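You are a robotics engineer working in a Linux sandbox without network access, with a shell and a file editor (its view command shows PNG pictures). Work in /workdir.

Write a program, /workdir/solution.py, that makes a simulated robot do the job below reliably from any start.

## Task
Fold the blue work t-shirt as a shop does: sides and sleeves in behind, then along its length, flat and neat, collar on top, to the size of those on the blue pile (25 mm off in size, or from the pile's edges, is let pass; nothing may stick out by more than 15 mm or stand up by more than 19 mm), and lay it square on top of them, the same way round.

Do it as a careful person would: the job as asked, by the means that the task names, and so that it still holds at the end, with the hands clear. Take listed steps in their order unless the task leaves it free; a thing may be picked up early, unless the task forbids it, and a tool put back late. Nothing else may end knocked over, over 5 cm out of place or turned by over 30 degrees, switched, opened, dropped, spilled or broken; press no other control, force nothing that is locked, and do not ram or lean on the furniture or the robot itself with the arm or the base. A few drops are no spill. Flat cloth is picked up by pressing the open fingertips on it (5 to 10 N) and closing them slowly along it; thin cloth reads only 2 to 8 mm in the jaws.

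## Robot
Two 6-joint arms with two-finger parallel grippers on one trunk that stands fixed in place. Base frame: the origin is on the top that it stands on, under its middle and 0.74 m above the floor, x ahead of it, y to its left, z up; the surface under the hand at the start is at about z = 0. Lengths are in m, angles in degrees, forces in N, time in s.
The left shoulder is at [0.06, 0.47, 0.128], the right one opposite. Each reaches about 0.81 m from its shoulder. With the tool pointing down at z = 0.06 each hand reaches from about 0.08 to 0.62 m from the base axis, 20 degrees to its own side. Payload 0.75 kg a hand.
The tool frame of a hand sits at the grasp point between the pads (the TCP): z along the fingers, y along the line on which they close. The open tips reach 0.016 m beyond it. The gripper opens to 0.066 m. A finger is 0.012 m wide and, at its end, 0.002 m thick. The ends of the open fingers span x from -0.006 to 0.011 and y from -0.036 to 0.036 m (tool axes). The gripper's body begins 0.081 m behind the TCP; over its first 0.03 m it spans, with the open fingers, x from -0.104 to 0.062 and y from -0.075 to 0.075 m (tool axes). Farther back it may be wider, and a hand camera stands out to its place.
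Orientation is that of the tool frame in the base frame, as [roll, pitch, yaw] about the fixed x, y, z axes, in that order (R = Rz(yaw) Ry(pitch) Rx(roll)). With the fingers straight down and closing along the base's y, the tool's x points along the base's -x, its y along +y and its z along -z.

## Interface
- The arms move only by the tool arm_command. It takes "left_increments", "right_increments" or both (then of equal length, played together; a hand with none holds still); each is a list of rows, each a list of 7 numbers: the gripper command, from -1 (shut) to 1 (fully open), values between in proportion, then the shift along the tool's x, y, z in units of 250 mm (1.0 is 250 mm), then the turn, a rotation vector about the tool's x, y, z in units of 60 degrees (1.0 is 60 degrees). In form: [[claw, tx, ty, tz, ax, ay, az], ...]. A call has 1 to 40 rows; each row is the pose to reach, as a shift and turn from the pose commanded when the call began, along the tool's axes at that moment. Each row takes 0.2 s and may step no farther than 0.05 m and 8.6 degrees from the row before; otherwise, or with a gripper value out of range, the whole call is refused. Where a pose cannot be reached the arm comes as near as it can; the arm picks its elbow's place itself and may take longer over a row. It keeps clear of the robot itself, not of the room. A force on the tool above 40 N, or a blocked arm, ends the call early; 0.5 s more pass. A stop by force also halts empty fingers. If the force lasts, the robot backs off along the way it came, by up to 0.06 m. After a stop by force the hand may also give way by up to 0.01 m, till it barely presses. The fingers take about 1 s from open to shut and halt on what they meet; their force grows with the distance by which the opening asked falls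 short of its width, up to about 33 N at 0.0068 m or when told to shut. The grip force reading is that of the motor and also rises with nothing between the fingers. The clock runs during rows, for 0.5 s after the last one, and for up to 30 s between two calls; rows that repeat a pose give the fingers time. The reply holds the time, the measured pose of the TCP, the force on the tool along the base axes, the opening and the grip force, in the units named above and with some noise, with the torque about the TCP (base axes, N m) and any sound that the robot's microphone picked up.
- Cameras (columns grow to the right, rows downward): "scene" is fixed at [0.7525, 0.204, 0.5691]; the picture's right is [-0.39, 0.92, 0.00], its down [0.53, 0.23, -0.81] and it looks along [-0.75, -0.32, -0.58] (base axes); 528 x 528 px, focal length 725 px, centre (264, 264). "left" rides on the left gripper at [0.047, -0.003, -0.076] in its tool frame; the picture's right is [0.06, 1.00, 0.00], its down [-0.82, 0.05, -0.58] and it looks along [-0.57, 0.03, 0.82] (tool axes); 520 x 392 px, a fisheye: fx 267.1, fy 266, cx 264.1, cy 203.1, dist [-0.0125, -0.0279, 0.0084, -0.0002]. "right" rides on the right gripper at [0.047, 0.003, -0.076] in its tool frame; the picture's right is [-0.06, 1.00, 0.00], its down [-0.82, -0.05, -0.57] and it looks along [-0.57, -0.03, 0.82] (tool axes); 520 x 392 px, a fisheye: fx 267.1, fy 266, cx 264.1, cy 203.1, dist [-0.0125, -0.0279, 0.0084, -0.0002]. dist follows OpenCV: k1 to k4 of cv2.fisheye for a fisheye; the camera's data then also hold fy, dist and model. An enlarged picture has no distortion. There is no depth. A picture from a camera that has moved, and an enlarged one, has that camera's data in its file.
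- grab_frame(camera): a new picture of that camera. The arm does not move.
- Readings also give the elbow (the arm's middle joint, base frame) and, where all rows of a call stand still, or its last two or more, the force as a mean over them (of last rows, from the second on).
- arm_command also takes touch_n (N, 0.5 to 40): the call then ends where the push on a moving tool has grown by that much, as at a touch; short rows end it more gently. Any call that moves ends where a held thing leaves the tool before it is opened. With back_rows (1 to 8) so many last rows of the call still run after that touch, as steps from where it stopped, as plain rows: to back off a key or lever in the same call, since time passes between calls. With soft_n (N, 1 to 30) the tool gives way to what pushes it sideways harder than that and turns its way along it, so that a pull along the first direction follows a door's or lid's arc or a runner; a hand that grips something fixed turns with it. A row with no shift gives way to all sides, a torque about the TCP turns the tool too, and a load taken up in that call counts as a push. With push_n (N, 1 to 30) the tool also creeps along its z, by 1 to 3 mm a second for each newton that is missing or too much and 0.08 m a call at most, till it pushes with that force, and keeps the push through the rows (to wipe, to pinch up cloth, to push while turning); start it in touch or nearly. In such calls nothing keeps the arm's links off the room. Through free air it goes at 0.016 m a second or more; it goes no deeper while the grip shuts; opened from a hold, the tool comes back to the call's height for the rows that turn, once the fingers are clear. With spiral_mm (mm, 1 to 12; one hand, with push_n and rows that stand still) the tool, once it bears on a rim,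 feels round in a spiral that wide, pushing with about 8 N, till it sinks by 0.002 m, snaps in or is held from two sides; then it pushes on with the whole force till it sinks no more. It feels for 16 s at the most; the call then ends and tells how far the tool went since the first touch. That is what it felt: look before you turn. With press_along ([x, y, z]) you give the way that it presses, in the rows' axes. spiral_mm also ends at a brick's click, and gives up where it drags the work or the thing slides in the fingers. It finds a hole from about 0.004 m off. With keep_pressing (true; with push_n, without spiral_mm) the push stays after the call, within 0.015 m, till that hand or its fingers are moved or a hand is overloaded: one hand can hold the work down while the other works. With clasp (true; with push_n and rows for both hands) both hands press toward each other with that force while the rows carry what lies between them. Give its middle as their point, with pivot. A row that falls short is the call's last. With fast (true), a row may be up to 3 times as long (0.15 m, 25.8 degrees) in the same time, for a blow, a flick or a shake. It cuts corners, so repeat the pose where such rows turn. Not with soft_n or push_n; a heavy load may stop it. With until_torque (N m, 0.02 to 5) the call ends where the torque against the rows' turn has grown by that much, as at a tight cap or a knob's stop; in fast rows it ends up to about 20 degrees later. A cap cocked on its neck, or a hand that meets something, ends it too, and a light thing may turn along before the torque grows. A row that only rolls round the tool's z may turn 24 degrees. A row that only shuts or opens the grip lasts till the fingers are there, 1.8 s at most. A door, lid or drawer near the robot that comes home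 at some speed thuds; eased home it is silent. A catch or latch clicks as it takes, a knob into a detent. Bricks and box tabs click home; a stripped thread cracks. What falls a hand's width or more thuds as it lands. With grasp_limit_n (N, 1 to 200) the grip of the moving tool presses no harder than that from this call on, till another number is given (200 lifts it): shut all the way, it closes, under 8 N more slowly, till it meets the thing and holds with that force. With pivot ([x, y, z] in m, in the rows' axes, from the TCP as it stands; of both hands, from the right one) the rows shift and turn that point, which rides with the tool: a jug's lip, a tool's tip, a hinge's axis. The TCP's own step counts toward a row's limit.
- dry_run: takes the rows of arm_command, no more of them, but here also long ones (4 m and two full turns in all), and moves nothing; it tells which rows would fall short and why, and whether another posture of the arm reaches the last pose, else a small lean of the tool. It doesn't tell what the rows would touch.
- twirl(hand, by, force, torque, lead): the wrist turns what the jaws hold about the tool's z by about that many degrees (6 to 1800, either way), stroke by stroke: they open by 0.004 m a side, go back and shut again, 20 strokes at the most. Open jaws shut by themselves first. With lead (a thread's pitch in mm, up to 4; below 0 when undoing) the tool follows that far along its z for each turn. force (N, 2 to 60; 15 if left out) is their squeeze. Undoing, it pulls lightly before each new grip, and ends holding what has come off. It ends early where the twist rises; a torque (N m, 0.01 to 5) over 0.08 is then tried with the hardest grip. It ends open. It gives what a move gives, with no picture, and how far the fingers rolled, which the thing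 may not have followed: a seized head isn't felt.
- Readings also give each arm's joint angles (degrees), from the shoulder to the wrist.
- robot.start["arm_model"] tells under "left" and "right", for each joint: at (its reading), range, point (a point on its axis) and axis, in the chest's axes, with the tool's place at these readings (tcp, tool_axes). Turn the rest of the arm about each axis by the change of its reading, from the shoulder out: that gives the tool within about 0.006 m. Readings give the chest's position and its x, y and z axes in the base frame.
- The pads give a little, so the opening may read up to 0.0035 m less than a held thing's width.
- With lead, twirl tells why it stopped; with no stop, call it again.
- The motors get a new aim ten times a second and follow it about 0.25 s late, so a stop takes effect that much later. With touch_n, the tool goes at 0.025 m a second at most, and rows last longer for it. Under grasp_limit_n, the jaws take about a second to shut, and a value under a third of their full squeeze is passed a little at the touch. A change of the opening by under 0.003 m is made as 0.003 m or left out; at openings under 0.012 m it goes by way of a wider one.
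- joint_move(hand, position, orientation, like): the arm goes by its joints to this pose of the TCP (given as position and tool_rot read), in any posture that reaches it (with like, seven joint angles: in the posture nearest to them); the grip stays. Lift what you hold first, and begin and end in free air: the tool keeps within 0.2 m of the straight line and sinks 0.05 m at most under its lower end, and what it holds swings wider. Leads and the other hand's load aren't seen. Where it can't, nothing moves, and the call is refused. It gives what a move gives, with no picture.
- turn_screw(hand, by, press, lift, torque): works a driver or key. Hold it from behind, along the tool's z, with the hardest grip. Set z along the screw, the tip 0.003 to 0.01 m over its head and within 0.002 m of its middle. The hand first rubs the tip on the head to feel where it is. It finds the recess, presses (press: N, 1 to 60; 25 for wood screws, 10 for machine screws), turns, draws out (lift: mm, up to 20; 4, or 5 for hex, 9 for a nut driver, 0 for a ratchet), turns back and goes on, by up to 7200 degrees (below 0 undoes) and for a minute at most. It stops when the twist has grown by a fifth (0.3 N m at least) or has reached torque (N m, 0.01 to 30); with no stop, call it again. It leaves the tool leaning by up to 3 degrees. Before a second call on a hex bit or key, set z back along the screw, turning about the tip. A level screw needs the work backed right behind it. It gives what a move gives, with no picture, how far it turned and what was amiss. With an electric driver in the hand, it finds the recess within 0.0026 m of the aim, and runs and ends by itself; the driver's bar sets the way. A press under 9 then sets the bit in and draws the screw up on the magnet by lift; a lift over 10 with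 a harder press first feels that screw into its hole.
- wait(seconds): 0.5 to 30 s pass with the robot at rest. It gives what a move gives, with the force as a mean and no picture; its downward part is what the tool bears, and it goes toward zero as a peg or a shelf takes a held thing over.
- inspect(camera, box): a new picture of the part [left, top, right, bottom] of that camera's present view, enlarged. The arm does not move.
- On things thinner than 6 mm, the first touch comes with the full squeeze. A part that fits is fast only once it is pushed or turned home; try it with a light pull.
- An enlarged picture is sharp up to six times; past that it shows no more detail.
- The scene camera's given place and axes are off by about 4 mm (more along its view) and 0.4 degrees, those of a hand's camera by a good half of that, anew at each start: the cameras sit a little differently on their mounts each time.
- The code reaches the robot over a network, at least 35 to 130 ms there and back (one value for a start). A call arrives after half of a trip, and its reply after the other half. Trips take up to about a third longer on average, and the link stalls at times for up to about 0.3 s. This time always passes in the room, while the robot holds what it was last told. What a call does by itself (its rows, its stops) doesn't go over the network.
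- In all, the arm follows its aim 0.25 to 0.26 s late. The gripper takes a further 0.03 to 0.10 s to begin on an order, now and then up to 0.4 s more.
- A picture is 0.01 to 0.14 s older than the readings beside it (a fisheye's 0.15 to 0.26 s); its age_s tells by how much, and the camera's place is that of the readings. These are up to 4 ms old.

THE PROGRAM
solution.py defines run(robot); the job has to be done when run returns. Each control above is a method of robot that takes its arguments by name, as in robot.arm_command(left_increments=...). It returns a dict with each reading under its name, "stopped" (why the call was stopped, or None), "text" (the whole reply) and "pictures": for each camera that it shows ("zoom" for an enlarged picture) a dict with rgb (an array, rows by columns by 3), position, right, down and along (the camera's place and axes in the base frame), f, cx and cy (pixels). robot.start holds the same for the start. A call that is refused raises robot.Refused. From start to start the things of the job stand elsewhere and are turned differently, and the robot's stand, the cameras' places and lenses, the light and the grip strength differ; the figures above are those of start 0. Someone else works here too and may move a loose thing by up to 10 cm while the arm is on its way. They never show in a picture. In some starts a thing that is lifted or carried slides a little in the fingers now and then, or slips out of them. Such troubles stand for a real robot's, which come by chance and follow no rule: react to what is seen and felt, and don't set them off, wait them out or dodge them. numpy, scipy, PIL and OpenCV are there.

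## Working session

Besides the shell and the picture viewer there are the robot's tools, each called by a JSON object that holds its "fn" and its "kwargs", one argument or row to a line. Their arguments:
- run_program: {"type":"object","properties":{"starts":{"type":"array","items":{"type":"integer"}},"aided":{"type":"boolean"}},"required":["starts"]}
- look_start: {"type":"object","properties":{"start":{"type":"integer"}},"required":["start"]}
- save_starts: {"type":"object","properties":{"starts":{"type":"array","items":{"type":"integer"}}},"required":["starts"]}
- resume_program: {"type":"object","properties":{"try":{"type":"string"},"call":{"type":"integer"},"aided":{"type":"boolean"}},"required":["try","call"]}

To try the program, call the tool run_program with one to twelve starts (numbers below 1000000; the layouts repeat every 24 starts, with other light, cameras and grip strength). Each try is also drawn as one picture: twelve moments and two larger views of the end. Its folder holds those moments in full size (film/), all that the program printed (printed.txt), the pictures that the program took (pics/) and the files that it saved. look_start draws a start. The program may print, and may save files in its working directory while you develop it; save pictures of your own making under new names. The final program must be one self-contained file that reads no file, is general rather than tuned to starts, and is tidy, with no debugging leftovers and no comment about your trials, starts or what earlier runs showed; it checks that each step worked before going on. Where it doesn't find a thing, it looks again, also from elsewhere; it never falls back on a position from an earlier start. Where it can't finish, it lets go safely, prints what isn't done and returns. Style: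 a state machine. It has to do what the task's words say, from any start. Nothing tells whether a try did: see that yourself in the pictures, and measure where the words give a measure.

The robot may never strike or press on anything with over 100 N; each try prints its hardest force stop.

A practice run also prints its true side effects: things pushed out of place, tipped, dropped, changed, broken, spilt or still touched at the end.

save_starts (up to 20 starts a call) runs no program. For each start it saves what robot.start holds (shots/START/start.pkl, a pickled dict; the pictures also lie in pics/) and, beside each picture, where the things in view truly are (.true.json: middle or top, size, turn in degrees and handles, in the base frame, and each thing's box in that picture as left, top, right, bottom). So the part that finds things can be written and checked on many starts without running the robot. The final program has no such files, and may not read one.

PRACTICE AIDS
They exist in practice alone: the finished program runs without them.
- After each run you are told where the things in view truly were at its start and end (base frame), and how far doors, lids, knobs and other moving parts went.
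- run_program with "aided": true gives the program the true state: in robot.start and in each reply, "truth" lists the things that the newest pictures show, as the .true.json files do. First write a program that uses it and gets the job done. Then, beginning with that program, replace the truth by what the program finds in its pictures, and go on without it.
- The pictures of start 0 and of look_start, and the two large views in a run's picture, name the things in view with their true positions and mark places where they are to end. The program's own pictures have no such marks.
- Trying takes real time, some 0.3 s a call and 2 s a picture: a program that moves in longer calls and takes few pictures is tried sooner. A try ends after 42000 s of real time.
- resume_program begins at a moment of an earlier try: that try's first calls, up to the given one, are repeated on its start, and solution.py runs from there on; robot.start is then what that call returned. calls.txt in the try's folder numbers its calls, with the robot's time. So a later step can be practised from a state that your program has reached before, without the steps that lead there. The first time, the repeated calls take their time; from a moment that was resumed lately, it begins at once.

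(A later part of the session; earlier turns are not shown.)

```bash
cd /workdir && cat dev/find.py
```

```text
from core import *


# ----------------------------------------------------------------- finding

class Failed(Exception):
    """A step did not work."""


class Outline:
    """A closed outline, counter-clockwise and with evenly spaced points."""

    SPACING = 0.002

    def __init__(self, grid, mask):
        self.grid, self.mask = grid, mask
        contour = max(cv2.findContours(mask.astype(np.uint8), cv2.RETR_EXTERNAL, cv2.CHAIN_APPROX_NONE)[0], key=len)
        points = gaussian_filter1d(grid.to_world(contour[:, 0]), 1.5, axis=0, mode="wrap")
        if cv2.contourArea(points.astype(np.float32), True) < 0:
            points = points[::-1]
        run = np.r_[0, np.cumsum(np.linalg.norm(np.diff(points, axis=0), axis=1))]
        self.points = np.column_stack([np.interp(np.arange(0, run[-1], self.SPACING), run, part) for part in points.T])
        self.cells = grid.xy[mask]

    def turning(self, reach):
        """By how many degrees the outline turns at each point; corners are above zero, notches below."""
        steps = int(reach / self.SPACING)
        before = self.points - np.roll(self.points, steps, 0)
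        return wrap(heading(np.roll(before, -steps, 0).T) - heading(before.T))

    def corners(self, least, reach=0.024):
        turning = self.turning(reach)
        peaks = turning == maximum_filter1d(turning, int(reach / self.SPACING) * 2 + 1, mode="wrap")
        return np.flatnonzero(peaks & (turning > least))

    def cloth_round(self, point, radius):
        return self.cells[np.linalg.norm(self.cells - point, axis=1) < radius]

    def inward(self, point, radius=0.04):
        return unit(self.cloth_round(point, radius).mean(0) - point)

    def bay(self):
        """The index of the deepest point of the largest hollow, and those of the ends of its mouth."""
        pixels = np.rint(self.points * 1e4).astype(np.int32)
        hull = np.sort(cv2.convexHull(pixels, returnPoints=False).ravel())
        best = 0, 0, 0, 0
        for first, last in zip(hull, np.r_[hull[1:], hull[0] + len(pixels)]):
            span = np.arange(first, last + 1) % len(pixels)
            inward = direction(heading(self.points[span[-1]] - self.points[first]) + 90)
            depth = (self.points[span] - self.points[first]) @ inward
            best = max(best, (depth.max(), span[depth.argmax()], first, span[-1]))
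        return best[1:]


def patches(mask, least_cells):
    """The connected parts of a mask without their holes, the largest first."""
    contours = cv2.findContours(mask.astype(np.uint8), cv2.RETR_EXTERNAL, cv2.CHAIN_APPROX_NONE)[0]
    return [cv2.drawContours(np.zeros(mask.shape, np.uint8), [contour], -1, 1, -1) > 0
            for contour in sorted(contours, key=cv2.contourArea, reverse=True)
            if cv2.contourArea(contour) >= least_cells]


class Box:
    """A rectangle on the table; its heading runs along its length, from the collar to the fold."""

    def __init__(self, centre, heading, length, width):
        self.centre, self.heading, self.length, self.width = np.array(centre, float), heading, length, width

    def axes(self):
        return rot_z(self.heading)[:2, :2]

    def point(self, along, left):
        return self.centre + self.axes() @ [along, left]

    def own(self, xy):
        return (xy - self.centre) @ self.axes()

    def gap(self, xy):
        """How far points lie outside; below zero they are inside."""
        return (np.abs(self.own(xy)) - [self.length / 2, self.width / 2]).max(-1)

    def corners(self):
        return np.array([self.point(i * self.length / 2, j * self.width / 2) for i in (-1, 1) for j in (-1, 1)])

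    def moved(self, centre, heading):
        return Box(centre, heading, self.length, self.width)


def reach_of_cloth(chart, mask, starts, way, span):
    """How far the cloth goes from each start in one direction; nan where its edge is not seen."""
    steps = np.arange(0, span, 0.001)
    rays = starts[:, None] + steps[:, None] * way
    first = chart.grid.sample(mask, rays).argmin(1)
    beyond = starts + (steps[first] + 0.004)[:, None] * way
    return np.where((first > 0) & chart.grid.sample(chart.seen, beyond), steps[first] - 0.0005, np.nan)


def edge_offsets(chart, mask, box, side, slack=0.035):
    """Along one side of a box, given as its outward normal: the places, and the cloth's edge from the centre."""
    normal, tangent = np.array(side), np.array([-side[1], side[0]])
    half = np.array([box.length, box.width]) / 2
    places = np.linspace(-0.75, 0.92 if side[1] else 0.75, 41 + 20 * abs(side[1])) * abs(half @ tangent)
    places = np.sort(places * (tangent[0] or 1))
    depth = abs(half @ normal) - slack
    starts = box.centre + (places[:, None] * tangent + depth * normal) @ box.axes().T
    offsets = depth + reach_of_cloth(chart, mask, starts, box.axes() @ normal, 2 * slack)
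    return places[~np.isnan(offsets)], offsets[~np.isnan(offsets)]


FOLD, COLLAR, LEFT_SIDE, RIGHT_SIDE = (1, 0), (-1, 0), (0, 1), (0, -1)


def fit_box(chart, mask, box, resize):
    """Settles a box on the edges of a folded shirt that are in view; None if they are too few."""
    for slack in (0.04, 0.025, 0.02):
        edges = {side: edge_offsets(chart, mask, box, side, slack) for side in (FOLD, LEFT_SIDE, RIGHT_SIDE)}
        edges = {side: edge for side, edge in edges.items() if len(edge[0]) >= (14 if resize or side == FOLD else 4)}
        if FOLD not in edges or len(edges) < (3 if resize else 2):
            return None
        slopes = [np.median((offsets[len(places) // 2:][:len(places) // 2] - offsets[:len(places) // 2])
                            / (places[len(places) // 2:][:len(places) // 2] - places[:len(places) // 2]))
                  for places, offsets in edges.values()]
        slope = np.average(slopes, weights=[np.ptp(places) ** 2 for places, _ in edges.values()])
        far = {side: np.median(offsets - slope * places) for side, (places, offsets) in edges.items()}
        length, width = box.length, box.width
        if resize:
            collar = edge_offsets(chart, mask, box, COLLAR, 0.05)[1]
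            if len(collar) < 14:
                return None
            length, width = far[FOLD] + np.percentile(collar, 92), far[LEFT_SIDE] + far[RIGHT_SIDE]
        left = np.mean([side[1] * (far[side] - width / 2) for side in far if side != FOLD])
        box = Box(box.point(far[FOLD] - length / 2, left), box.heading - np.degrees(slope), length, width)
    return box


def filled(mask):
    return np.any([np.zeros_like(mask)] + patches(mask, 500), axis=0)


def discover_pile(chart):
    """The pile is the broadest patch of cloth; of its two ends the collar's is the uneven one."""
    mask = filled(chart.cloth())
    depth = cv2.distanceTransform(mask.astype(np.uint8), cv2.DIST_L2, 5)
    if depth.max() * chart.grid.cell < 0.1:
        return None
    spine = patches(depth > 0.8 * depth.max(), 1)[0]
    corners = cv2.boxPoints(cv2.minAreaRect(chart.grid.xy[spine].astype(np.float32)))
    across, along = sorted((corners[1] - corners[0], corners[2] - corners[1]), key=norm)
    rim = 1.6 * depth.max() * chart.grid.cell
    box = Box(corners.mean(0), heading(along), norm(along) + rim, norm(across) + rim)
    ends = [edge_offsets(chart, mask, box, side, 0.05) for side in (FOLD, COLLAR)]
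    if min(len(places) for places, _ in ends) < 14:
        return None
    uneven = [np.std(offsets - np.polyval(np.polyfit(places, offsets, 1), places)) for places, offsets in ends]
    return fit_box(chart, mask, box.moved(box.centre, wrap(box.heading + 180 * (uneven[0] > uneven[1]))), True)


def track_box(chart, box, cover=None, shift=0.12, turn=24):
    """Finds a known folded shirt again near where it is expected, by the half with the fold."""
    mask = filled(chart.cloth())
    worth = np.where(mask, 1.0, np.where(chart.seen, -1.0, 0.0))
    if cover is not None:
        worth[cover.gap(chart.grid.xy) < 0.008] = 0
    ring = [(1, j) for j in np.linspace(-0.85, 0.85, 13)] + [(i, j) for i in np.linspace(0.2, 0.9, 5) for j in (-1, 1)]
    half = np.array([box.length, box.width]) / 2
    steps = np.arange(-shift, shift + 0.001, 0.008)
    shifts = np.stack(np.meshgrid(steps, steps), -1).reshape(-1, 1, 2)
    best = -np.inf, None
    for change in np.arange(-turn, turn + 1, 3):
        trial = box.moved(box.centre, box.heading + change)
        inner, outer = (chart.grid.sample(worth, box.centre + shifts + (ring * (half + rim)) @ trial.axes().T).mean(1)
                        for rim in (-0.014, 0.014))
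        score = 2 * inner - outer - 0.5 * np.linalg.norm(shifts[:, 0], axis=1) - 0.001 * abs(change)
        if score.max() > best[0]:
            best = score.max(), trial.moved(box.centre + shifts[score.argmax(), 0], trial.heading)
    return fit_box(chart, mask, best[1], False) if best[0] > 1.5 else None


def place_of_print(views, pile, z):
    """Where the print of the uppermost shirt lies, in the pile's axes."""
    face = Chart(views, z)
    printed = face.seen & (face.share < 0.5) & (pile.gap(face.grid.xy) < -0.04)
    return pile.own(face.grid.xy[printed].mean(0)) if printed.sum() > 500 else None


class Packet:
    """The measures of the folded shirt against the pile, along it and across it."""

    RIM = np.array([0.0105, 0.004])  # by this the pile's collars and rounded edges reach beyond its fitted box

    def __init__(self, cells, pile, print_shift):
        own, half = pile.own(cells), np.array([pile.length, pile.width]) / 2 + self.RIM
        low, high = own.min(0), own.max(0)
        shoulders = own[own[:, 0] < low[0] + 0.11, 1]
        self.pile = pile
        self.size = np.sort(cv2.minAreaRect(1000 * own.astype(np.float32))[1])[::-1] / 1000
        self.off_size = np.abs(self.size - 2 * half).max()
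        self.off_edges = np.abs([low + half, high - half]).max()
        self.off_print = np.abs(print_shift).max()
        self.shift = np.array([print_shift[0] + 0.004, (shoulders.min() + shoulders.max()) / 2])


def find_packet(views, pile, print_place):
    """The folded shirt on the pile; the first view is from over the fold.

    Cloth that lies farther beyond the print than the fold can belongs to the pile, which was then drawn along.
    """
    chart, place = Chart(views, ON_SHIRT), place_of_print(views, pile, ON_SHIRT + 0.014)
    cloth = [patch for patch in patches(chart.cloth(), 5000) if chart.grid.sample(patch, pile.centre)]
    if not cloth or place is None or chart.seen[grow(cloth[0], 4) & ~cloth[0]].mean() < 0.6:
        return None
    end, shift = Chart(views[:1], ON_SHIRT), place - print_place
    beyond = edge_offsets(end, filled(end.cloth()), pile, FOLD, 0.07)[1] - pile.length / 2
    drawn = np.median(beyond) if len(beyond) >= 14 and np.median(beyond) - shift[0] > 0.024 else 0.0
    return Packet(chart.grid.xy[cloth[0]], pile.moved(pile.point(drawn, 0), pile.heading), shift - [drawn, 0])


def right_end_of_table(chart):
    """Going right from the middle, the y at which the light table top ends."""
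    x, y = chart.grid.xy[:, 0, 0], chart.grid.xy[0, :, 1]
    ended = (chart.dark | ~chart.seen)[(x > 0.25) & (x < 0.55)].mean(0) > 0.6
    return y[ended & (y < -0.3)].max(initial=y[0])


def largest_cloth(chart, beside=None):
    """The outline of the largest patch of cloth, leaving out what lies within a box."""
    mask = chart.cloth() if beside is None else chart.cloth() & (beside.gap(chart.grid.xy) > 0.014)
    found = patches(grow(shrink(mask, 3), 3), 5000)
    return Outline(chart.grid, found[0]) if found else None


def ends_of_heap(heap):
    """The shoulder and the hem corner of one side of a shirt that was dropped in a curved heap.

    The shoulder is the tip of the narrow end. From there round the inside of the curve, the hem
    corner is the first corner of the broad end.
    """
    deepest, *mouth = heap.bay()
    narrow = min(mouth, key=lambda end: len(heap.cloth_round(heap.points[end], 0.16)))
    way = 1 if narrow == mouth[0] else -1
    count, corners = len(heap.points), heap.corners(42)
    corners = corners[heap.turning(0.05)[corners] > 42]
    if not len(corners):
        return None
    shoulder = min(corners, key=lambda corner: norm(heap.points[corner] - heap.points[narrow]))
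    hem = min(corners, key=lambda corner: way * (corner - deepest) % count)
    return (heap.points[shoulder], heap.points[hem]) if shoulder != hem else None


def nearest_corner(outline, point, within):
    corners = outline.points[outline.corners(45)]
    distances = np.linalg.norm(corners - point, axis=1)
    return corners[distances.argmin()] if (distances < within).any() else None


def unlike_pile(views, pile, grid):
    """From 0 to 1, how much darker and duller than the pile's bare left part its top looks; prints don't count."""
    along, left = pile.own(grid.xy).transpose(2, 0, 1)
    bare = (np.abs(along + 0.05) < 0.06) & (np.abs(left - 0.06) < 0.032)
    total, count = np.zeros((2, *bare.shape), np.float32)
    for view in views:
        rgb, valid = view.from_above(grid, PILE_HEIGHT)
        rgb, valid = cv2.GaussianBlur(rgb.astype(np.float32), (0, 0), 1.2), shrink(valid, 2)
        if (valid & bare).sum() > 500:
            hue = (rgb[..., 1] - rgb[..., 0]) / np.maximum(rgb[..., 2] - rgb[..., 0], 5)
            redder, darker, duller = (np.median(part[valid & bare]) - part
                                      for part in (hue, np.log(rgb.sum(-1) + 1), blueness(rgb)))
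            plain = valid & (pile.gap(grid.xy) < -0.02) & ~grow((darker < -0.2) & (duller > 0.09), 3)
            total += plain * (redder / 0.04 + np.maximum(darker, 0) / 0.35 + duller / 0.1)
            count += plain
    return np.clip(total / (count + 1e-6) - 0.3, 0, 1)


def corner_on_pile(views, pile, expected):
    """The tip of a wedge of cloth that lies on the pile from the right."""
    grid = Grid(*zip(pile.centre - 0.2, pile.centre + 0.2), 0.002)
    cloth = unlike_pile(views, pile, grid)
    offsets = Grid((-0.04, 0.041), (-0.04, 0.041), grid.cell).xy.transpose(2, 0, 1)
    near, scores = np.hypot(*offsets) < 0.04, []
    for way in (-120, -95, -70):
        wedge = near & (np.abs(wrap(heading(offsets) - pile.heading - way)) < 45)
        scores.append(cv2.filter2D(cloth, -1, wedge / wedge.sum() - (near ^ wedge) / (near ^ wedge).sum()))
    score = np.max(scores, 0) - (((grid.xy - expected) / [0.3, 0.17]) ** 2).sum(-1)
    return grid.xy[np.unravel_index(score.argmax(), score.shape)] + [0.005, -0.013] if score.max() > 0.45 else None


class FlatShirt:
    """A shirt that lies face up across the table, hem to the left, with its far half spread."""

    def __init__(self, outline):
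        self.outline, points = outline, outline.points
        self.corner = int((points @ direction(58)).argmax())
        hem = self.walk(self.corner, 0.02, 0.2)
        self.outward = unit(hem[0] - hem[-1])
        self.down = direction(heading(self.outward) + 90)
        self.hem_bow = np.ptp(hem @ self.down)
        side = np.roll(np.arange(len(points)), -self.corner - 1)[::-1]
        from_hem = (points[self.corner] - points) @ self.down
        outward = (points - points[self.corner]) @ self.outward
        self.pleat = outward[(from_hem > 0.02) & (from_hem < 0.33)].max()  # it draws the corner in from the side
        peaks = side[((from_hem == maximum_filter1d(from_hem, 31, mode="wrap")) & (outline.turning(0.02) > 20)
                      & (from_hem > from_hem[outward > -0.3].max() - 0.025))[side]]
        self.neck = int(peaks[0]) if len(peaks) else None

    def walk(self, start, first, last):
        """The outline's points between two distances from one of them, counter-clockwise."""
        steps = np.arange(round(first / Outline.SPACING), round(last / Outline.SPACING) + 1)
        return self.outline.points[(start + steps) % len(self.outline.points)]

    def is_spread(self):
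        return (self.neck is not None and self.hem_bow < 0.025 and abs(heading(self.down) - 90) < 30
                and 0.88 < norm(np.subtract(*self.outline.points[[self.neck, self.corner]])) / NECK_TO_CORNER < 1.06)

    def fold_line(self, width):
        """Where the far side's fold meets the shoulder and the hem."""
        shoulder = self.walk(self.neck, 0, 1.1 * (width / 2 - NECK_WIDTH / 2) + 0.004)[-1]
        return shoulder, self.walk(self.corner, 0, HEM_WIDTH / 2 - width / 2 + 0.006)[-1]


def find_strip(chart, pile):
    """A shirt with its sides folded in and its hem on the pile, as a box that starts at the collar."""
    outline = largest_cloth(chart)
    if outline is None:
        return None
    top = outline.points[:, 1].min()
    levels = np.arange(top + 0.07, pile.corners()[:, 1].min() - 0.025, 0.005)
    middle = np.column_stack([np.full(len(levels), np.median(outline.cells[:, 0])), levels])
    far, near = (reach_of_cloth(chart, outline.mask, middle, [way, 0], 0.25) for way in (1, -1))
    seen = ~np.isnan(far + near)
    if seen.sum() < 35:
        return None
    line = np.polyfit(levels[seen], (middle[:, 0] + (far - near) / 2)[seen], 1)
    down, origin = unit([line[0], 1]), np.array([np.polyval(line, top), top])
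    along = (outline.points - origin) @ down
    if abs(heading(down) - 90) > 10 or np.ptp(np.percentile((far + near)[seen], (10, 90))) > 0.06:
        return None
    return Box(origin + down * (along.min() + pile.length / 2), heading(down), pile.length,
               float(np.median((far + near)[seen][-15:]) * down[1]))
```

```bash
cd /workdir && sed -n 108,250p dev/job.py
```

```text
        self.hands = Hands(robot)
        self.arm = self.hands.arm
        self.scout = Scout(self.hands)
        self.pile = self.home = self.print_place = None
        self.shoulder = self.corner = self.heap = self.flat = self.strip = self.packet = None
        self.corner_in_fingers = self.fold_in_fingers = 0.0
        self.retries = 0
        self.undone = ["folding the shirt and laying it on the pile"]

    def run(self):
        state, visits = self.survey, {}
        try:
            while state is not None:
                self.retries = visits[state] = visits.get(state, -1) + 1
                if self.retries > 3:
                    raise Failed(f"the step '{state.__name__}' did not work")
                note(self, state.__name__)
                state = state()
        except (Failed, self.hands.robot.Refused) as failure:
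            print("Stopped:", failure)
            self.hands.let_go()
        self.hands.park(*HANDS)
        print("Not done: " + "; ".join(self.undone) if self.undone else "Done.")

    # States

    def survey(self):
        views = []
        for higher in (0.0, 0.03):
            views += self.scout.survey(higher)
            balance_colours(views)
            if Calibration(list(self.arm.values()), views).solve() >= 80:
                break
        self.home = self.pile = discover_pile(Chart(views, ON_PILE))
        self.print_place = self.pile and place_of_print(views, self.pile, PILE_HEIGHT)
        if self.print_place is None:
            return self.survey
        chart = Chart(views, ON_TABLE)
        table_end = right_end_of_table(chart)
        self.scout.y_range = table_end + 0.12, max(self.pile.centre[1] + 0.05, 0.45)
        if not self.read_heap(chart):
            self.scout.find("the shirt", lambda views: self.read_heap(Chart(views, ON_TABLE)),
                            area((0.15, 0.62), (table_end, self.pile.centre[1])))
        note(self, "pile", vars(self.pile), table_end)
        self.undone.append("putting the pile back in its place")
        return self.advance_pile

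    def advance_pile(self):
        """Pushes a pile that stands close to the robot ahead, from its collar end."""
        if self.pile.centre[0] < self.WORK_X[0] - 0.016 and self.retries < 2:
            endways = Box(self.pile.centre, self.pile.heading - 90, self.pile.width, self.pile.length)
            end = self.hands.push(endways, endways.moved((self.WORK_X[0], self.pile.centre[1]), -90), 0.035)
            self.pile = self.pile.moved(end.centre, end.heading + 90)
            note(self, "plan", self.pile.centre, self.pile.heading)
            self.find_pile()
            return self.advance_pile
        return self.slide_heap if self.arm[LEFT].radius(self.corner) > 0.73 else self.pick_up

    def slide_heap(self):
        """The right hand slides the heap's broad end to where the left one can reach its corner."""
        way = unit(self.arm[LEFT].shoulder[:2] - self.corner)
        shift = way * (self.arm[LEFT].radius(self.corner) - 0.68)
        start = self.corner + 0.05 * unit(way + self.heap.inward(self.corner))
        self.hands.make_way(RIGHT, [start, start + shift])
        self.hands.slide(RIGHT, start, start + shift, 0.04)
        self.find_ends(self.shoulder + shift / 4, self.corner + shift)
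        return self.slide_heap if self.arm[LEFT].radius(self.corner) > 0.74 else self.pick_up

    def pick_up(self):
        """Takes the shirt by a shoulder and the hem corner below it, and rests that corner on the pile."""
        inward = self.heap.inward(self.shoulder)
        shoulder = self.shoulder + 0.012 * inward
        up_the_side = unit(self.heap.inward(self.corner) + 0.3 * unit(self.shoulder - self.corner))
        corner = self.corner + (0.021 + 0.008 * self.retries) * up_the_side
        grips = {LEFT: (corner, self.arm[LEFT].reaching(at(corner, 0), spare=26)[1]),
                 RIGHT: (shoulder, self.arm[RIGHT].reaching(at(shoulder, 0), heading(-inward))[1])}
        self.hands.pinch(grips, opening=0.046)
        too_thick = self.hands.opening(LEFT) > 0.007 and self.retries < 2
        if too_thick or not self.hands.lifts(self.both(at(corner - [0.03, 0], 0.15), at(shoulder - [0.03, 0], 0.15))):
            self.hands.release(*HANDS)
            self.find_ends(self.shoulder, self.corner)
            return self.pick_up
        rest = self.resting_place(self.pile)
        self.hands.carry({LEFT: self.arm[LEFT].reaching(at(rest - [0, 0.14], 0.27)), **self.escort(self.pile)},
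                         {LEFT: self.arm[LEFT].reaching(at(rest - [0, 0.06], PILE_HEIGHT + 0.06))},
                         {LEFT: self.arm[LEFT].reaching(at(rest, PILE_HEIGHT + 0.012))})
        self.hands.grip({LEFT: 0.04})
        self.hands.move({LEFT: self.arm[LEFT].reaching(at(rest + [0, 0.03], 0.14))})
        note(self, "rested")
        return self.fetch_pile

    def fetch_pile(self):
        """Pushes the pile, with the hem corner on it, to where both hands can reach over it."""
        for _ in range(6):
            self.find_pile()
            ahead = self.pile.centre[1] - self.WORK_Y
            if ahead < 0.02 and abs(self.pile.heading) < 8 or ahead < 0.005:
                return self.take_corner
            goal = np.clip(self.pile.centre[0], *self.WORK_X), min(self.WORK_Y, self.pile.centre[1] - 0.025)
            self.push_pile(self.pile.moved(goal, 0), 0.022, self.escort)
            if not self.hands.holds(RIGHT):
                raise Failed("the shoulder was lost from the hand")
        raise Failed("the pile could not be pushed within reach")

    def take_corner(self):
        """The left hand takes the hem corner from the pile again."""
        expected = self.resting_place(self.pile) + [0.01, 0]
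        self.corner = self.scout.find("the hem corner", lambda views: corner_on_pile(views, self.pile, expected),
                                      around([expected], 0.085))
        self.corner_in_fingers = 0.019 + 0.01 * self.retries
        spot = self.corner - [0, self.corner_in_fingers]
        note(self, "spot", spot)
        self.hands.pinch({LEFT: (spot, self.arm[LEFT].reaching(at(spot, PILE_HEIGHT), spare=26)[1])},
                         floor=PILE_HEIGHT, opening=0.05)
        if self.hands.lifts({LEFT: self.arm[LEFT].reaching(at(spot + [0, 0.01], 0.12))}, least=0.00165):
            return self.spread
        self.hands.release(LEFT)
        return self.take_corner

    def spread(self):
        """Hangs the shirt from the shoulder and the hem corner, and lays it face up across the pile."""
        hem_y = max(self.pile.centre[1] + 0.275, 0.4)
        top_y = hem_y - SHOULDER_TO_CORNER + self.corner_in_fingers - 0.014
        self.hands.carry(self.both((0.36, self.corner[1] + 0.03, 0.25), (0.4, top_y - 0.03, 0.45)),
                         self.both((0.45, hem_y, 0.57), (0.47, top_y, 0.55)),
                         self.both((0.55, hem_y, 0.56), (0.56, top_y, 0.52)), rest=2)
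        note(self, "up")
        self.hands.carry(self.both((0.55, hem_y - 0.007, 0.472), (0.55, top_y, 0.435)),
                         self.both((0.225, hem_y - 0.01, 0.18), (0.26, top_y, 0.135)),
                         self.both((0.208, hem_y - 0.007, 0.1), (0.243, top_y, 0.07)), step=0.04)
        self.hands.grip(dict.fromkeys(HANDS, 0.046))
        self.hands.move(self.both((0.24, hem_y + 0.02, 0.19), (0.26, top_y - 0.02, 0.18)))
        self.find_flat(area((0.28, 0.62), (top_y - 0.13, hem_y + 0.07)))
        return self.pull_hem if self.flat.pleat > 0.02 else self.fold_sides

    def pull_hem(self):
        """Slides the far hem corner outward to draw a pleat out of the hem."""
        points = self.flat.outline.points
        start = points[self.flat.corner] + 0.014 * self.flat.outline.inward(points[self.flat.corner], 0.025)
        self.hands.make_way(LEFT, [start])
        self.hands.slide(LEFT, start, start + self.flat.pleat * (self.flat.outward + 0.1 * self.flat.down), 0.013)
        self.find_flat(area((0.28, 0.62), (points[:, 1].min() - 0.06, points[:, 1].max() + 0.06)))
        return self.pull_hem if self.flat.pleat > 0.028 and not self.retries else self.fold_sides
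```

```bash
cd /workdir && cat dev/motion.py
```

```text
from find import *


# ------------------------------------------------------------------ motion

def claw_for(opening):
    return float(np.clip(opening / 0.033 - 1, -1, 1))


class Push:
    """One push on a long side that takes a flat box toward a goal: the place on it and where the box ends."""

    GYRATION, BALANCE, LONGEST = 0.03, -0.011, 0.3

    def __init__(self, box, goal, keep_from, share):
        self.box = box
        error = box.own(goal.centre)
        self.inward = inward = np.array([0.0, 1.0 if error[1] > 0 else -1.0])
        tangent = np.array([-inward[1], 0.0])
        slant = np.clip(wrap(heading(error) - heading(inward)), -25, 25)
        way = direction(heading(inward) + slant)
        length = np.clip(error @ way, 0.025, self.LONGEST * share)
        depth, room = box.width / 2, (box.length / 2 - 0.055) * min(1, 2 * share)
        offsets = np.linspace(-room, room, 41)
        contacts = offsets[:, None] * tangent - (depth + 0.008) * inward + [self.BALANCE, 0]
        arms = -(offsets + depth * np.tan(np.radians(slant))) * np.cos(np.radians(slant))
        turns = np.degrees(arms * length / self.GYRATION)
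        turns[turns * slant > 0] *= np.interp(abs(slant), (12, 20), (1, 1.6))  # it turns readily into a slanted push
        cramped = np.linalg.norm(box.centre + contacts @ box.axes().T - keep_from, axis=1) < 0.23
        best = (np.abs(turns - wrap(goal.heading - box.heading)) + 100 * cramped).argmin()
        self.slip = np.array([length * np.clip(0.5 * way[0] - 0.06, -0.14, 0.1), 0])
        self.contact = contacts[best] - self.slip / 2
        self.end = box.moved(box.point(*(way * length)), box.heading + turns[best])

    def passing(self, part):
        """Where the box is after a part of the push."""
        return self.box.moved(self.box.centre * (1 - part) + self.end.centre * part,
                              self.box.heading * (1 - part) + self.end.heading * part)

    def path(self, clear):
        """Places and headings of the finger tips from just outside the box on, and the box's places.

        The tips slip along the box as they go, and are aimed higher by as much as the arm sags there.
        """
        if self.inward[1] > 0:
            sags = 0.004, np.interp(self.end.centre[1], (0.38, 0.55), (0.007, 0.001))
        else:
            sags = np.array([0.4, 1]) * np.interp(self.end.centre[1], (0.0, 0.15), (-0.002, 0.003))
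        stops = [(self.box, -clear * self.inward, 0.011)]
        stops += [(self.passing(part), part * (self.slip + 0.01 * self.inward), 0.012 + sag)
                  for part, sag in zip((0, 0.4, 1), (0, *sags))]
        return [(at(box.point(*(self.contact + beside)), z), box.heading + heading(self.inward), box)
                for box, beside, z in stops]


class Hands:
    """Moves the hands through true poses, and takes their pictures."""

    STEP, TURN = 0.048, 8.4
    PARKED = np.array([0.32, 0.42, 0.3])

    def __init__(self, robot):
        self.robot, self.reading = robot, robot.start
        self.arm = {hand: Arm(hand, robot.start) for hand in HANDS}
        self.aim = {hand: self._read(hand) for hand in HANDS}
        for hand, (place, axes) in self.aim.items():
            if np.abs(axes - tool(0)).max() < 0.025:  # a hand that is told to point down sags a little
                self.aim[hand] = place, tool(0)
        self.claw = {hand: claw_for(self.opening(hand)) for hand in HANDS}

    def _read(self, hand):
        turn = Rotation.from_euler("xyz", self.reading[hand + "_tool_rot"], degrees=True)
        return np.array(self.reading[hand + "_position"]), turn.as_matrix()

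    def pose(self, hand):
        arm = self.arm[hand]
        return arm.corrected(arm.joints(self.reading), *self._read(hand))

    def tip(self, hand):
        place, axes = self.pose(hand)
        return place + tip_offset(axes)

    def yaw(self, hand):
        return heading(self.pose(hand)[1][:, 1]) - 90

    def lag(self, hand):
        """How far the tool rests from its command."""
        return self._read(hand)[0] - self.aim[hand][0]

    def opening(self, hand):
        return self.reading[hand + "_gripper_width"]

    def look(self, hand):
        reply = self.robot.grab_frame(camera=hand)
        return View(self.arm[hand], reply["pictures"][hand], self.reading)

    def move(self, *stops, step=STEP, rest=0, openings=None):
        """Each stop maps hands to (place of the tips, axes). Returns why it ended early, or None."""
        for hand, opening in (openings or {}).items():
            self.claw[hand] = claw_for(opening)
        hands = [hand for hand in HANDS if any(hand in stop for stop in stops)]
        here, rows = {hand: self.aim[hand] for hand in hands}, []
        for stop in stops:
            there = dict(here)
            for hand, (tip, axes) in stop.items():
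                there[hand] = self.arm[hand].motor_pose(tip - tip_offset(axes), axes)
            for row in self._between(here, there, step):
                row = {hand: self.arm[hand].within_reach(*row[hand]) for hand in hands}
                rows += self._straight(here, row, step)
                here = row
        return self._play(rows + [here] * rest)

    def grip(self, openings):
        for hand, opening in openings.items():
            self.claw[hand] = claw_for(opening)
        return self._play([{hand: self.aim[hand] for hand in openings}])

    def holds(self, hand):
        return self.claw[hand] < -0.95 and self.opening(hand) > 0.0012

    def free(self):
        return [hand for hand in HANDS if not self.holds(hand)]

    def parked(self, hand):
        return self.PARKED * [1, -self.arm[hand].sign, 1], tool(0)

    def park(self, *hands):
        self.move({hand: self.parked(hand) for hand in hands})

    def make_way(self, hand, places):
        """Parks the other hand if it is free and near any of the places."""
        other = LEFT if hand == RIGHT else RIGHT
        apart = min(self.arm[hand].sign * (self.tip(other)[1] - place[1]) for place in places)
        if apart < 0.3 and not self.holds(other):
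            self.park(other)

    def rise(self, *hands, by):
        self.move({hand: self.arm[hand].reaching(self.tip(hand) + [0, 0, by], self.yaw(hand)) for hand in hands})

    def let_go(self):
        """Lowers what the hands hold, opens them and lifts them clear."""
        def at_height(z, hands):
            return {hand: self.arm[hand].leaning_out(at(self.tip(hand), z), self.pose(hand)[1]) for hand in hands}

        holding = [hand for hand in HANDS if self.holds(hand)]
        if holding:
            self.move(at_height(0.14, holding), step=0.03)
            self.grip(dict.fromkeys(holding, OPEN))
        self.move(at_height(0.25, HANDS))

    def hover(self, spots, floor, opening, come_in=0.11):
        """Brings the tips over their spots, each (xy, axes); returns how far they rest from there."""
        self.move(*({hand: self.arm[hand].leaning_out(at(xy, floor + height), axes)
                     for hand, (xy, axes) in spots.items()} for height in (come_in, 0.07)),
                  {hand: (at(xy, floor + 0.025), axes) for hand, (xy, axes) in spots.items()},
                  openings=dict.fromkeys(spots, opening))
        return {hand: self.tip(hand) - at(xy, floor + 0.025) for hand, (xy, _) in spots.items()}

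    def give(self, hand, xy, force):
        """How far below a surface the tips must be sent to press on it with a force."""
        return force * max(self.arm[hand].radius(xy) ** 2 / 350, 0.0003) - 0.002

    def pinch(self, grips, floor=0.0, opening=0.045, force=8, firm=0):
        """Presses the open tips on the cloth and shuts them; returns the poses that just bring them there."""
        off = self.hover(grips, floor, opening)
        note(self, "hover")
        asked = dict.fromkeys(grips, force)
        for _ in range(4):
            stopped = self.move({hand: (at(xy, floor - self.give(hand, xy, asked[hand])) - off[hand], axes)
                                 for hand, (xy, axes) in grips.items()}, step=0.02)
            missing = {hand: max(firm - self.reading[hand + "_wrist_force"][2], 0) for hand in grips}
            if stopped or not firm or max(missing.values()) < 1.5:
                break
            asked = {hand: asked[hand] + min(missing[hand], 12) for hand in grips}
        self.grip(dict.fromkeys(grips, 0))
        return {hand: (at(xy, self.tip(hand)[2]) - off[hand], axes) for hand, (xy, axes) in grips.items()}

    def lifts(self, stop, least=0.0012, **how):
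        """Lifts what was just pinched; if a hand has too little of it, all is set down again."""
        down = {hand: (self.tip(hand) + [0, 0, 0.012], self.pose(hand)[1]) for hand in stop}
        if min(map(self.opening, stop)) > least:
            if not self.move(stop, **how) and min(map(self.opening, stop)) > least:
                return True
            self.move(down, step=0.025)
        return False

    def release(self, *hands):
        self.grip(dict.fromkeys(hands, 0.046))
        self.rise(*hands, by=0.15)

    def take_ridge(self, pressed, thin):
        """Lets the ridge of lifted cloth stand, with the layers that have risen into it, and takes all of it.

        The ridge is lower at the hands that hold only a thin part of it.
        """
        def over(height, more=0.0):
            return {hand: self.arm[hand].leaning_out(tip + [0, 0, height + more * (hand not in thin)], axes)
                    for hand, (tip, axes) in pressed.items()}

        self.move(over(0.085), over(0.028), step=0.015)
        self.grip(dict.fromkeys(pressed, 0.06))
        note(self, "ridge")
        self.move(over(0.003, 0.008), step=0.012)
        self.grip(dict.fromkeys(pressed, 0))
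        note(self, "regrip")

    def carry(self, *stops, **how):
        stopped = self.move(*stops, **how)
        if stopped:
            raise Failed(f"a hand did not get where it was sent ({stopped})")
        if not all(self.holds(hand) for hand in stops[0]):
            raise Failed("the shirt slipped from a hand")

    def slide(self, hand, start, end, opening):
        """Presses on cloth and slides it over the table."""
        axes = self.arm[hand].reaching(at(max(start, end, key=self.arm[hand].radius), 0), spare=26)[1]
        off = self.hover({hand: (start, axes)}, 0.006, opening)[hand]
        self.move(*({hand: (at(xy, 0.006 - self.give(hand, xy, 5)) - off, axes)} for xy in (start, end)), step=0.02)
        self.move({hand: (at(end, 0.07), axes)})
        self.rise(hand, by=0.18)

    def push(self, box, goal, clear, escort=lambda box: {}):
        """Pushes a box low on its side with open finger tips; `escort` moves the other hand along with it."""
        for share in (1.0, 0.8, 0.6, 0.4, 0.25):
            push = Push(box, goal, self.arm[LEFT].shoulder[:2], share)
            path = push.path(clear)
            near_wall = push.inward[1] < 0 and path[0][0][1] > self.arm[LEFT].shoulder[1] - 0.05
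            ways = {hand: [self.arm[hand].reaching(tip, yaw, yaw, 0 if near_wall else 22) for tip, yaw, _ in path]
                    for hand in self.free()}
            room = {hand: min(self.arm[hand].room(tip + [0, 0, up] - tip_offset(axes), axes)
                              for tip, axes in way for up in (0, 0.04)) for hand, way in ways.items()}
            hand = max(room, key=room.get)
            if room[hand] > 12 and (share < 0.5 or abs(push.end.heading - goal.heading) < 4):
                break
        way = ways[hand]
        self.make_way(hand, [tip for tip, _ in way])
        off = self.hover({hand: (way[0][0][:2], way[0][1])}, way[0][0][2], OPEN, 0.14)[hand]
        note(self, "hover")
        stopped = self.move(*({hand: (tip - off, axes), **escort(where)}
                              for (tip, axes), (_, _, where) in zip(way, path)), step=0.018, rest=1)
        tip, axes = self.tip(hand), self.pose(hand)[1]
        back = tip[:2] - clear * direction(path[-1][1])
        self.move(*({hand: self.arm[hand].leaning_out(at(back, z), axes)} for z in (0.02, 0.09, 0.16)))
        return box.moved(box.centre + (tip - way[1][0])[:2], box.heading) if stopped else push.end

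    def stroke(self, strokes, floor, force):
        """Presses the tips down and draws them along; a stroke is two sets of spots, each (xy, axes)."""
        def pressed(spots):
            return {hand: (at(xy, floor - self.give(hand, xy, force)) - off[hand], axes)
                    for hand, (xy, axes) in spots.items()}

        def above(spots, height):
            return {hand: (at(xy, floor + height), axes) for hand, (xy, axes) in spots.items()}

        self.hover(strokes[0][0], floor + 0.015, 0.034)
        for index, (start, end) in enumerate(strokes, 1):
            off = {hand: self.tip(hand) - tip for hand, (tip, _) in above(start, 0.04).items()}
            lifted = {hand: (tip + [0, 0, 0.045], axes) for hand, (tip, axes) in pressed(end).items()}
            following = strokes[index][0] if index < len(strokes) else end
            if self.move(*map(pressed, (start, start, end, end)), lifted, above(following, 0.07),
                         above(following, 0.04)):
                self.hover(following, floor + 0.015, 0.034)

    def pat(self, pats, floor):
        self.stroke([(spots, spots) for spots in pats], floor, 12)

    def _between(self, here, there, step):
        """Rows along straight lines; a wide swing of a joint goes by way of its middle."""
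        joints = {hand: (self.arm[hand].inverse(*here[hand]), self.arm[hand].inverse(*there[hand])) for hand in here}
        if any(np.abs(a - b).max() > 130 or np.trace(here[hand][1].T @ there[hand][1]) < -0.3
               for hand, (a, b) in joints.items()):
            half = {hand: ((here[hand][0] + there[hand][0]) / 2, self.arm[hand].forward((a + b) / 2)[1])
                    for hand, (a, b) in joints.items()}
            return self._straight(here, half, step) + self._straight(half, there, step)
        return self._straight(here, there, step)

    def _straight(self, here, there, step):
        shift = {hand: there[hand][0] - here[hand][0] for hand in here}
        turn = {hand: Rotation.from_matrix(here[hand][1].T @ there[hand][1]).as_rotvec() for hand in here}
        count = int(max(max(norm(shift[hand]) / step, np.degrees(norm(turn[hand])) / self.TURN) for hand in here)) + 1
        return [{hand: (here[hand][0] + shift[hand] * part,
                        here[hand][1] @ Rotation.from_rotvec(turn[hand] * part).as_matrix()) for hand in here}
                for part in np.arange(1, count + 1) / count]

    def _play(self, rows):
        """Sends rows; after one that falls short it goes on from where the hands are."""
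        detours = 0
        while rows:
            self._send(rows[:40])
            hands = list(rows[0])
            short = "out of reach" in self.reading["text"] and any(norm(self.lag(hand)) > 0.025 for hand in hands)
            if not short and not self.reading["stopped"]:
                rows = rows[40:]
                continue
            here = {hand: self._read(hand) for hand in hands}
            self.aim.update(here)
            done = np.argmin([sum(norm(row[hand][0] - here[hand][0]) for hand in hands) for row in rows])
            rows, detours = rows[done + 2:], detours + 1
            if self.reading["stopped"] or not rows or detours > 4:
                return self.reading["stopped"] or "out of reach"
            rows = self._straight(here, rows[0], self.STEP) + rows[1:]
        return None

    def _send(self, rows):
        increments = {}
        for hand in rows[0]:
            place, axes = self.aim[hand]
            increments[hand + "_increments"] = [
                [self.claw[hand], *(axes.T @ (row[hand][0] - place) / 0.25).tolist(),
                 *(Rotation.from_matrix(axes.T @ row[hand][1]).as_rotvec(degrees=True) / 60).tolist()]
                for row in rows]
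        self.reading = self.robot.arm_command(**increments)
        self.aim.update(rows[-1])
```

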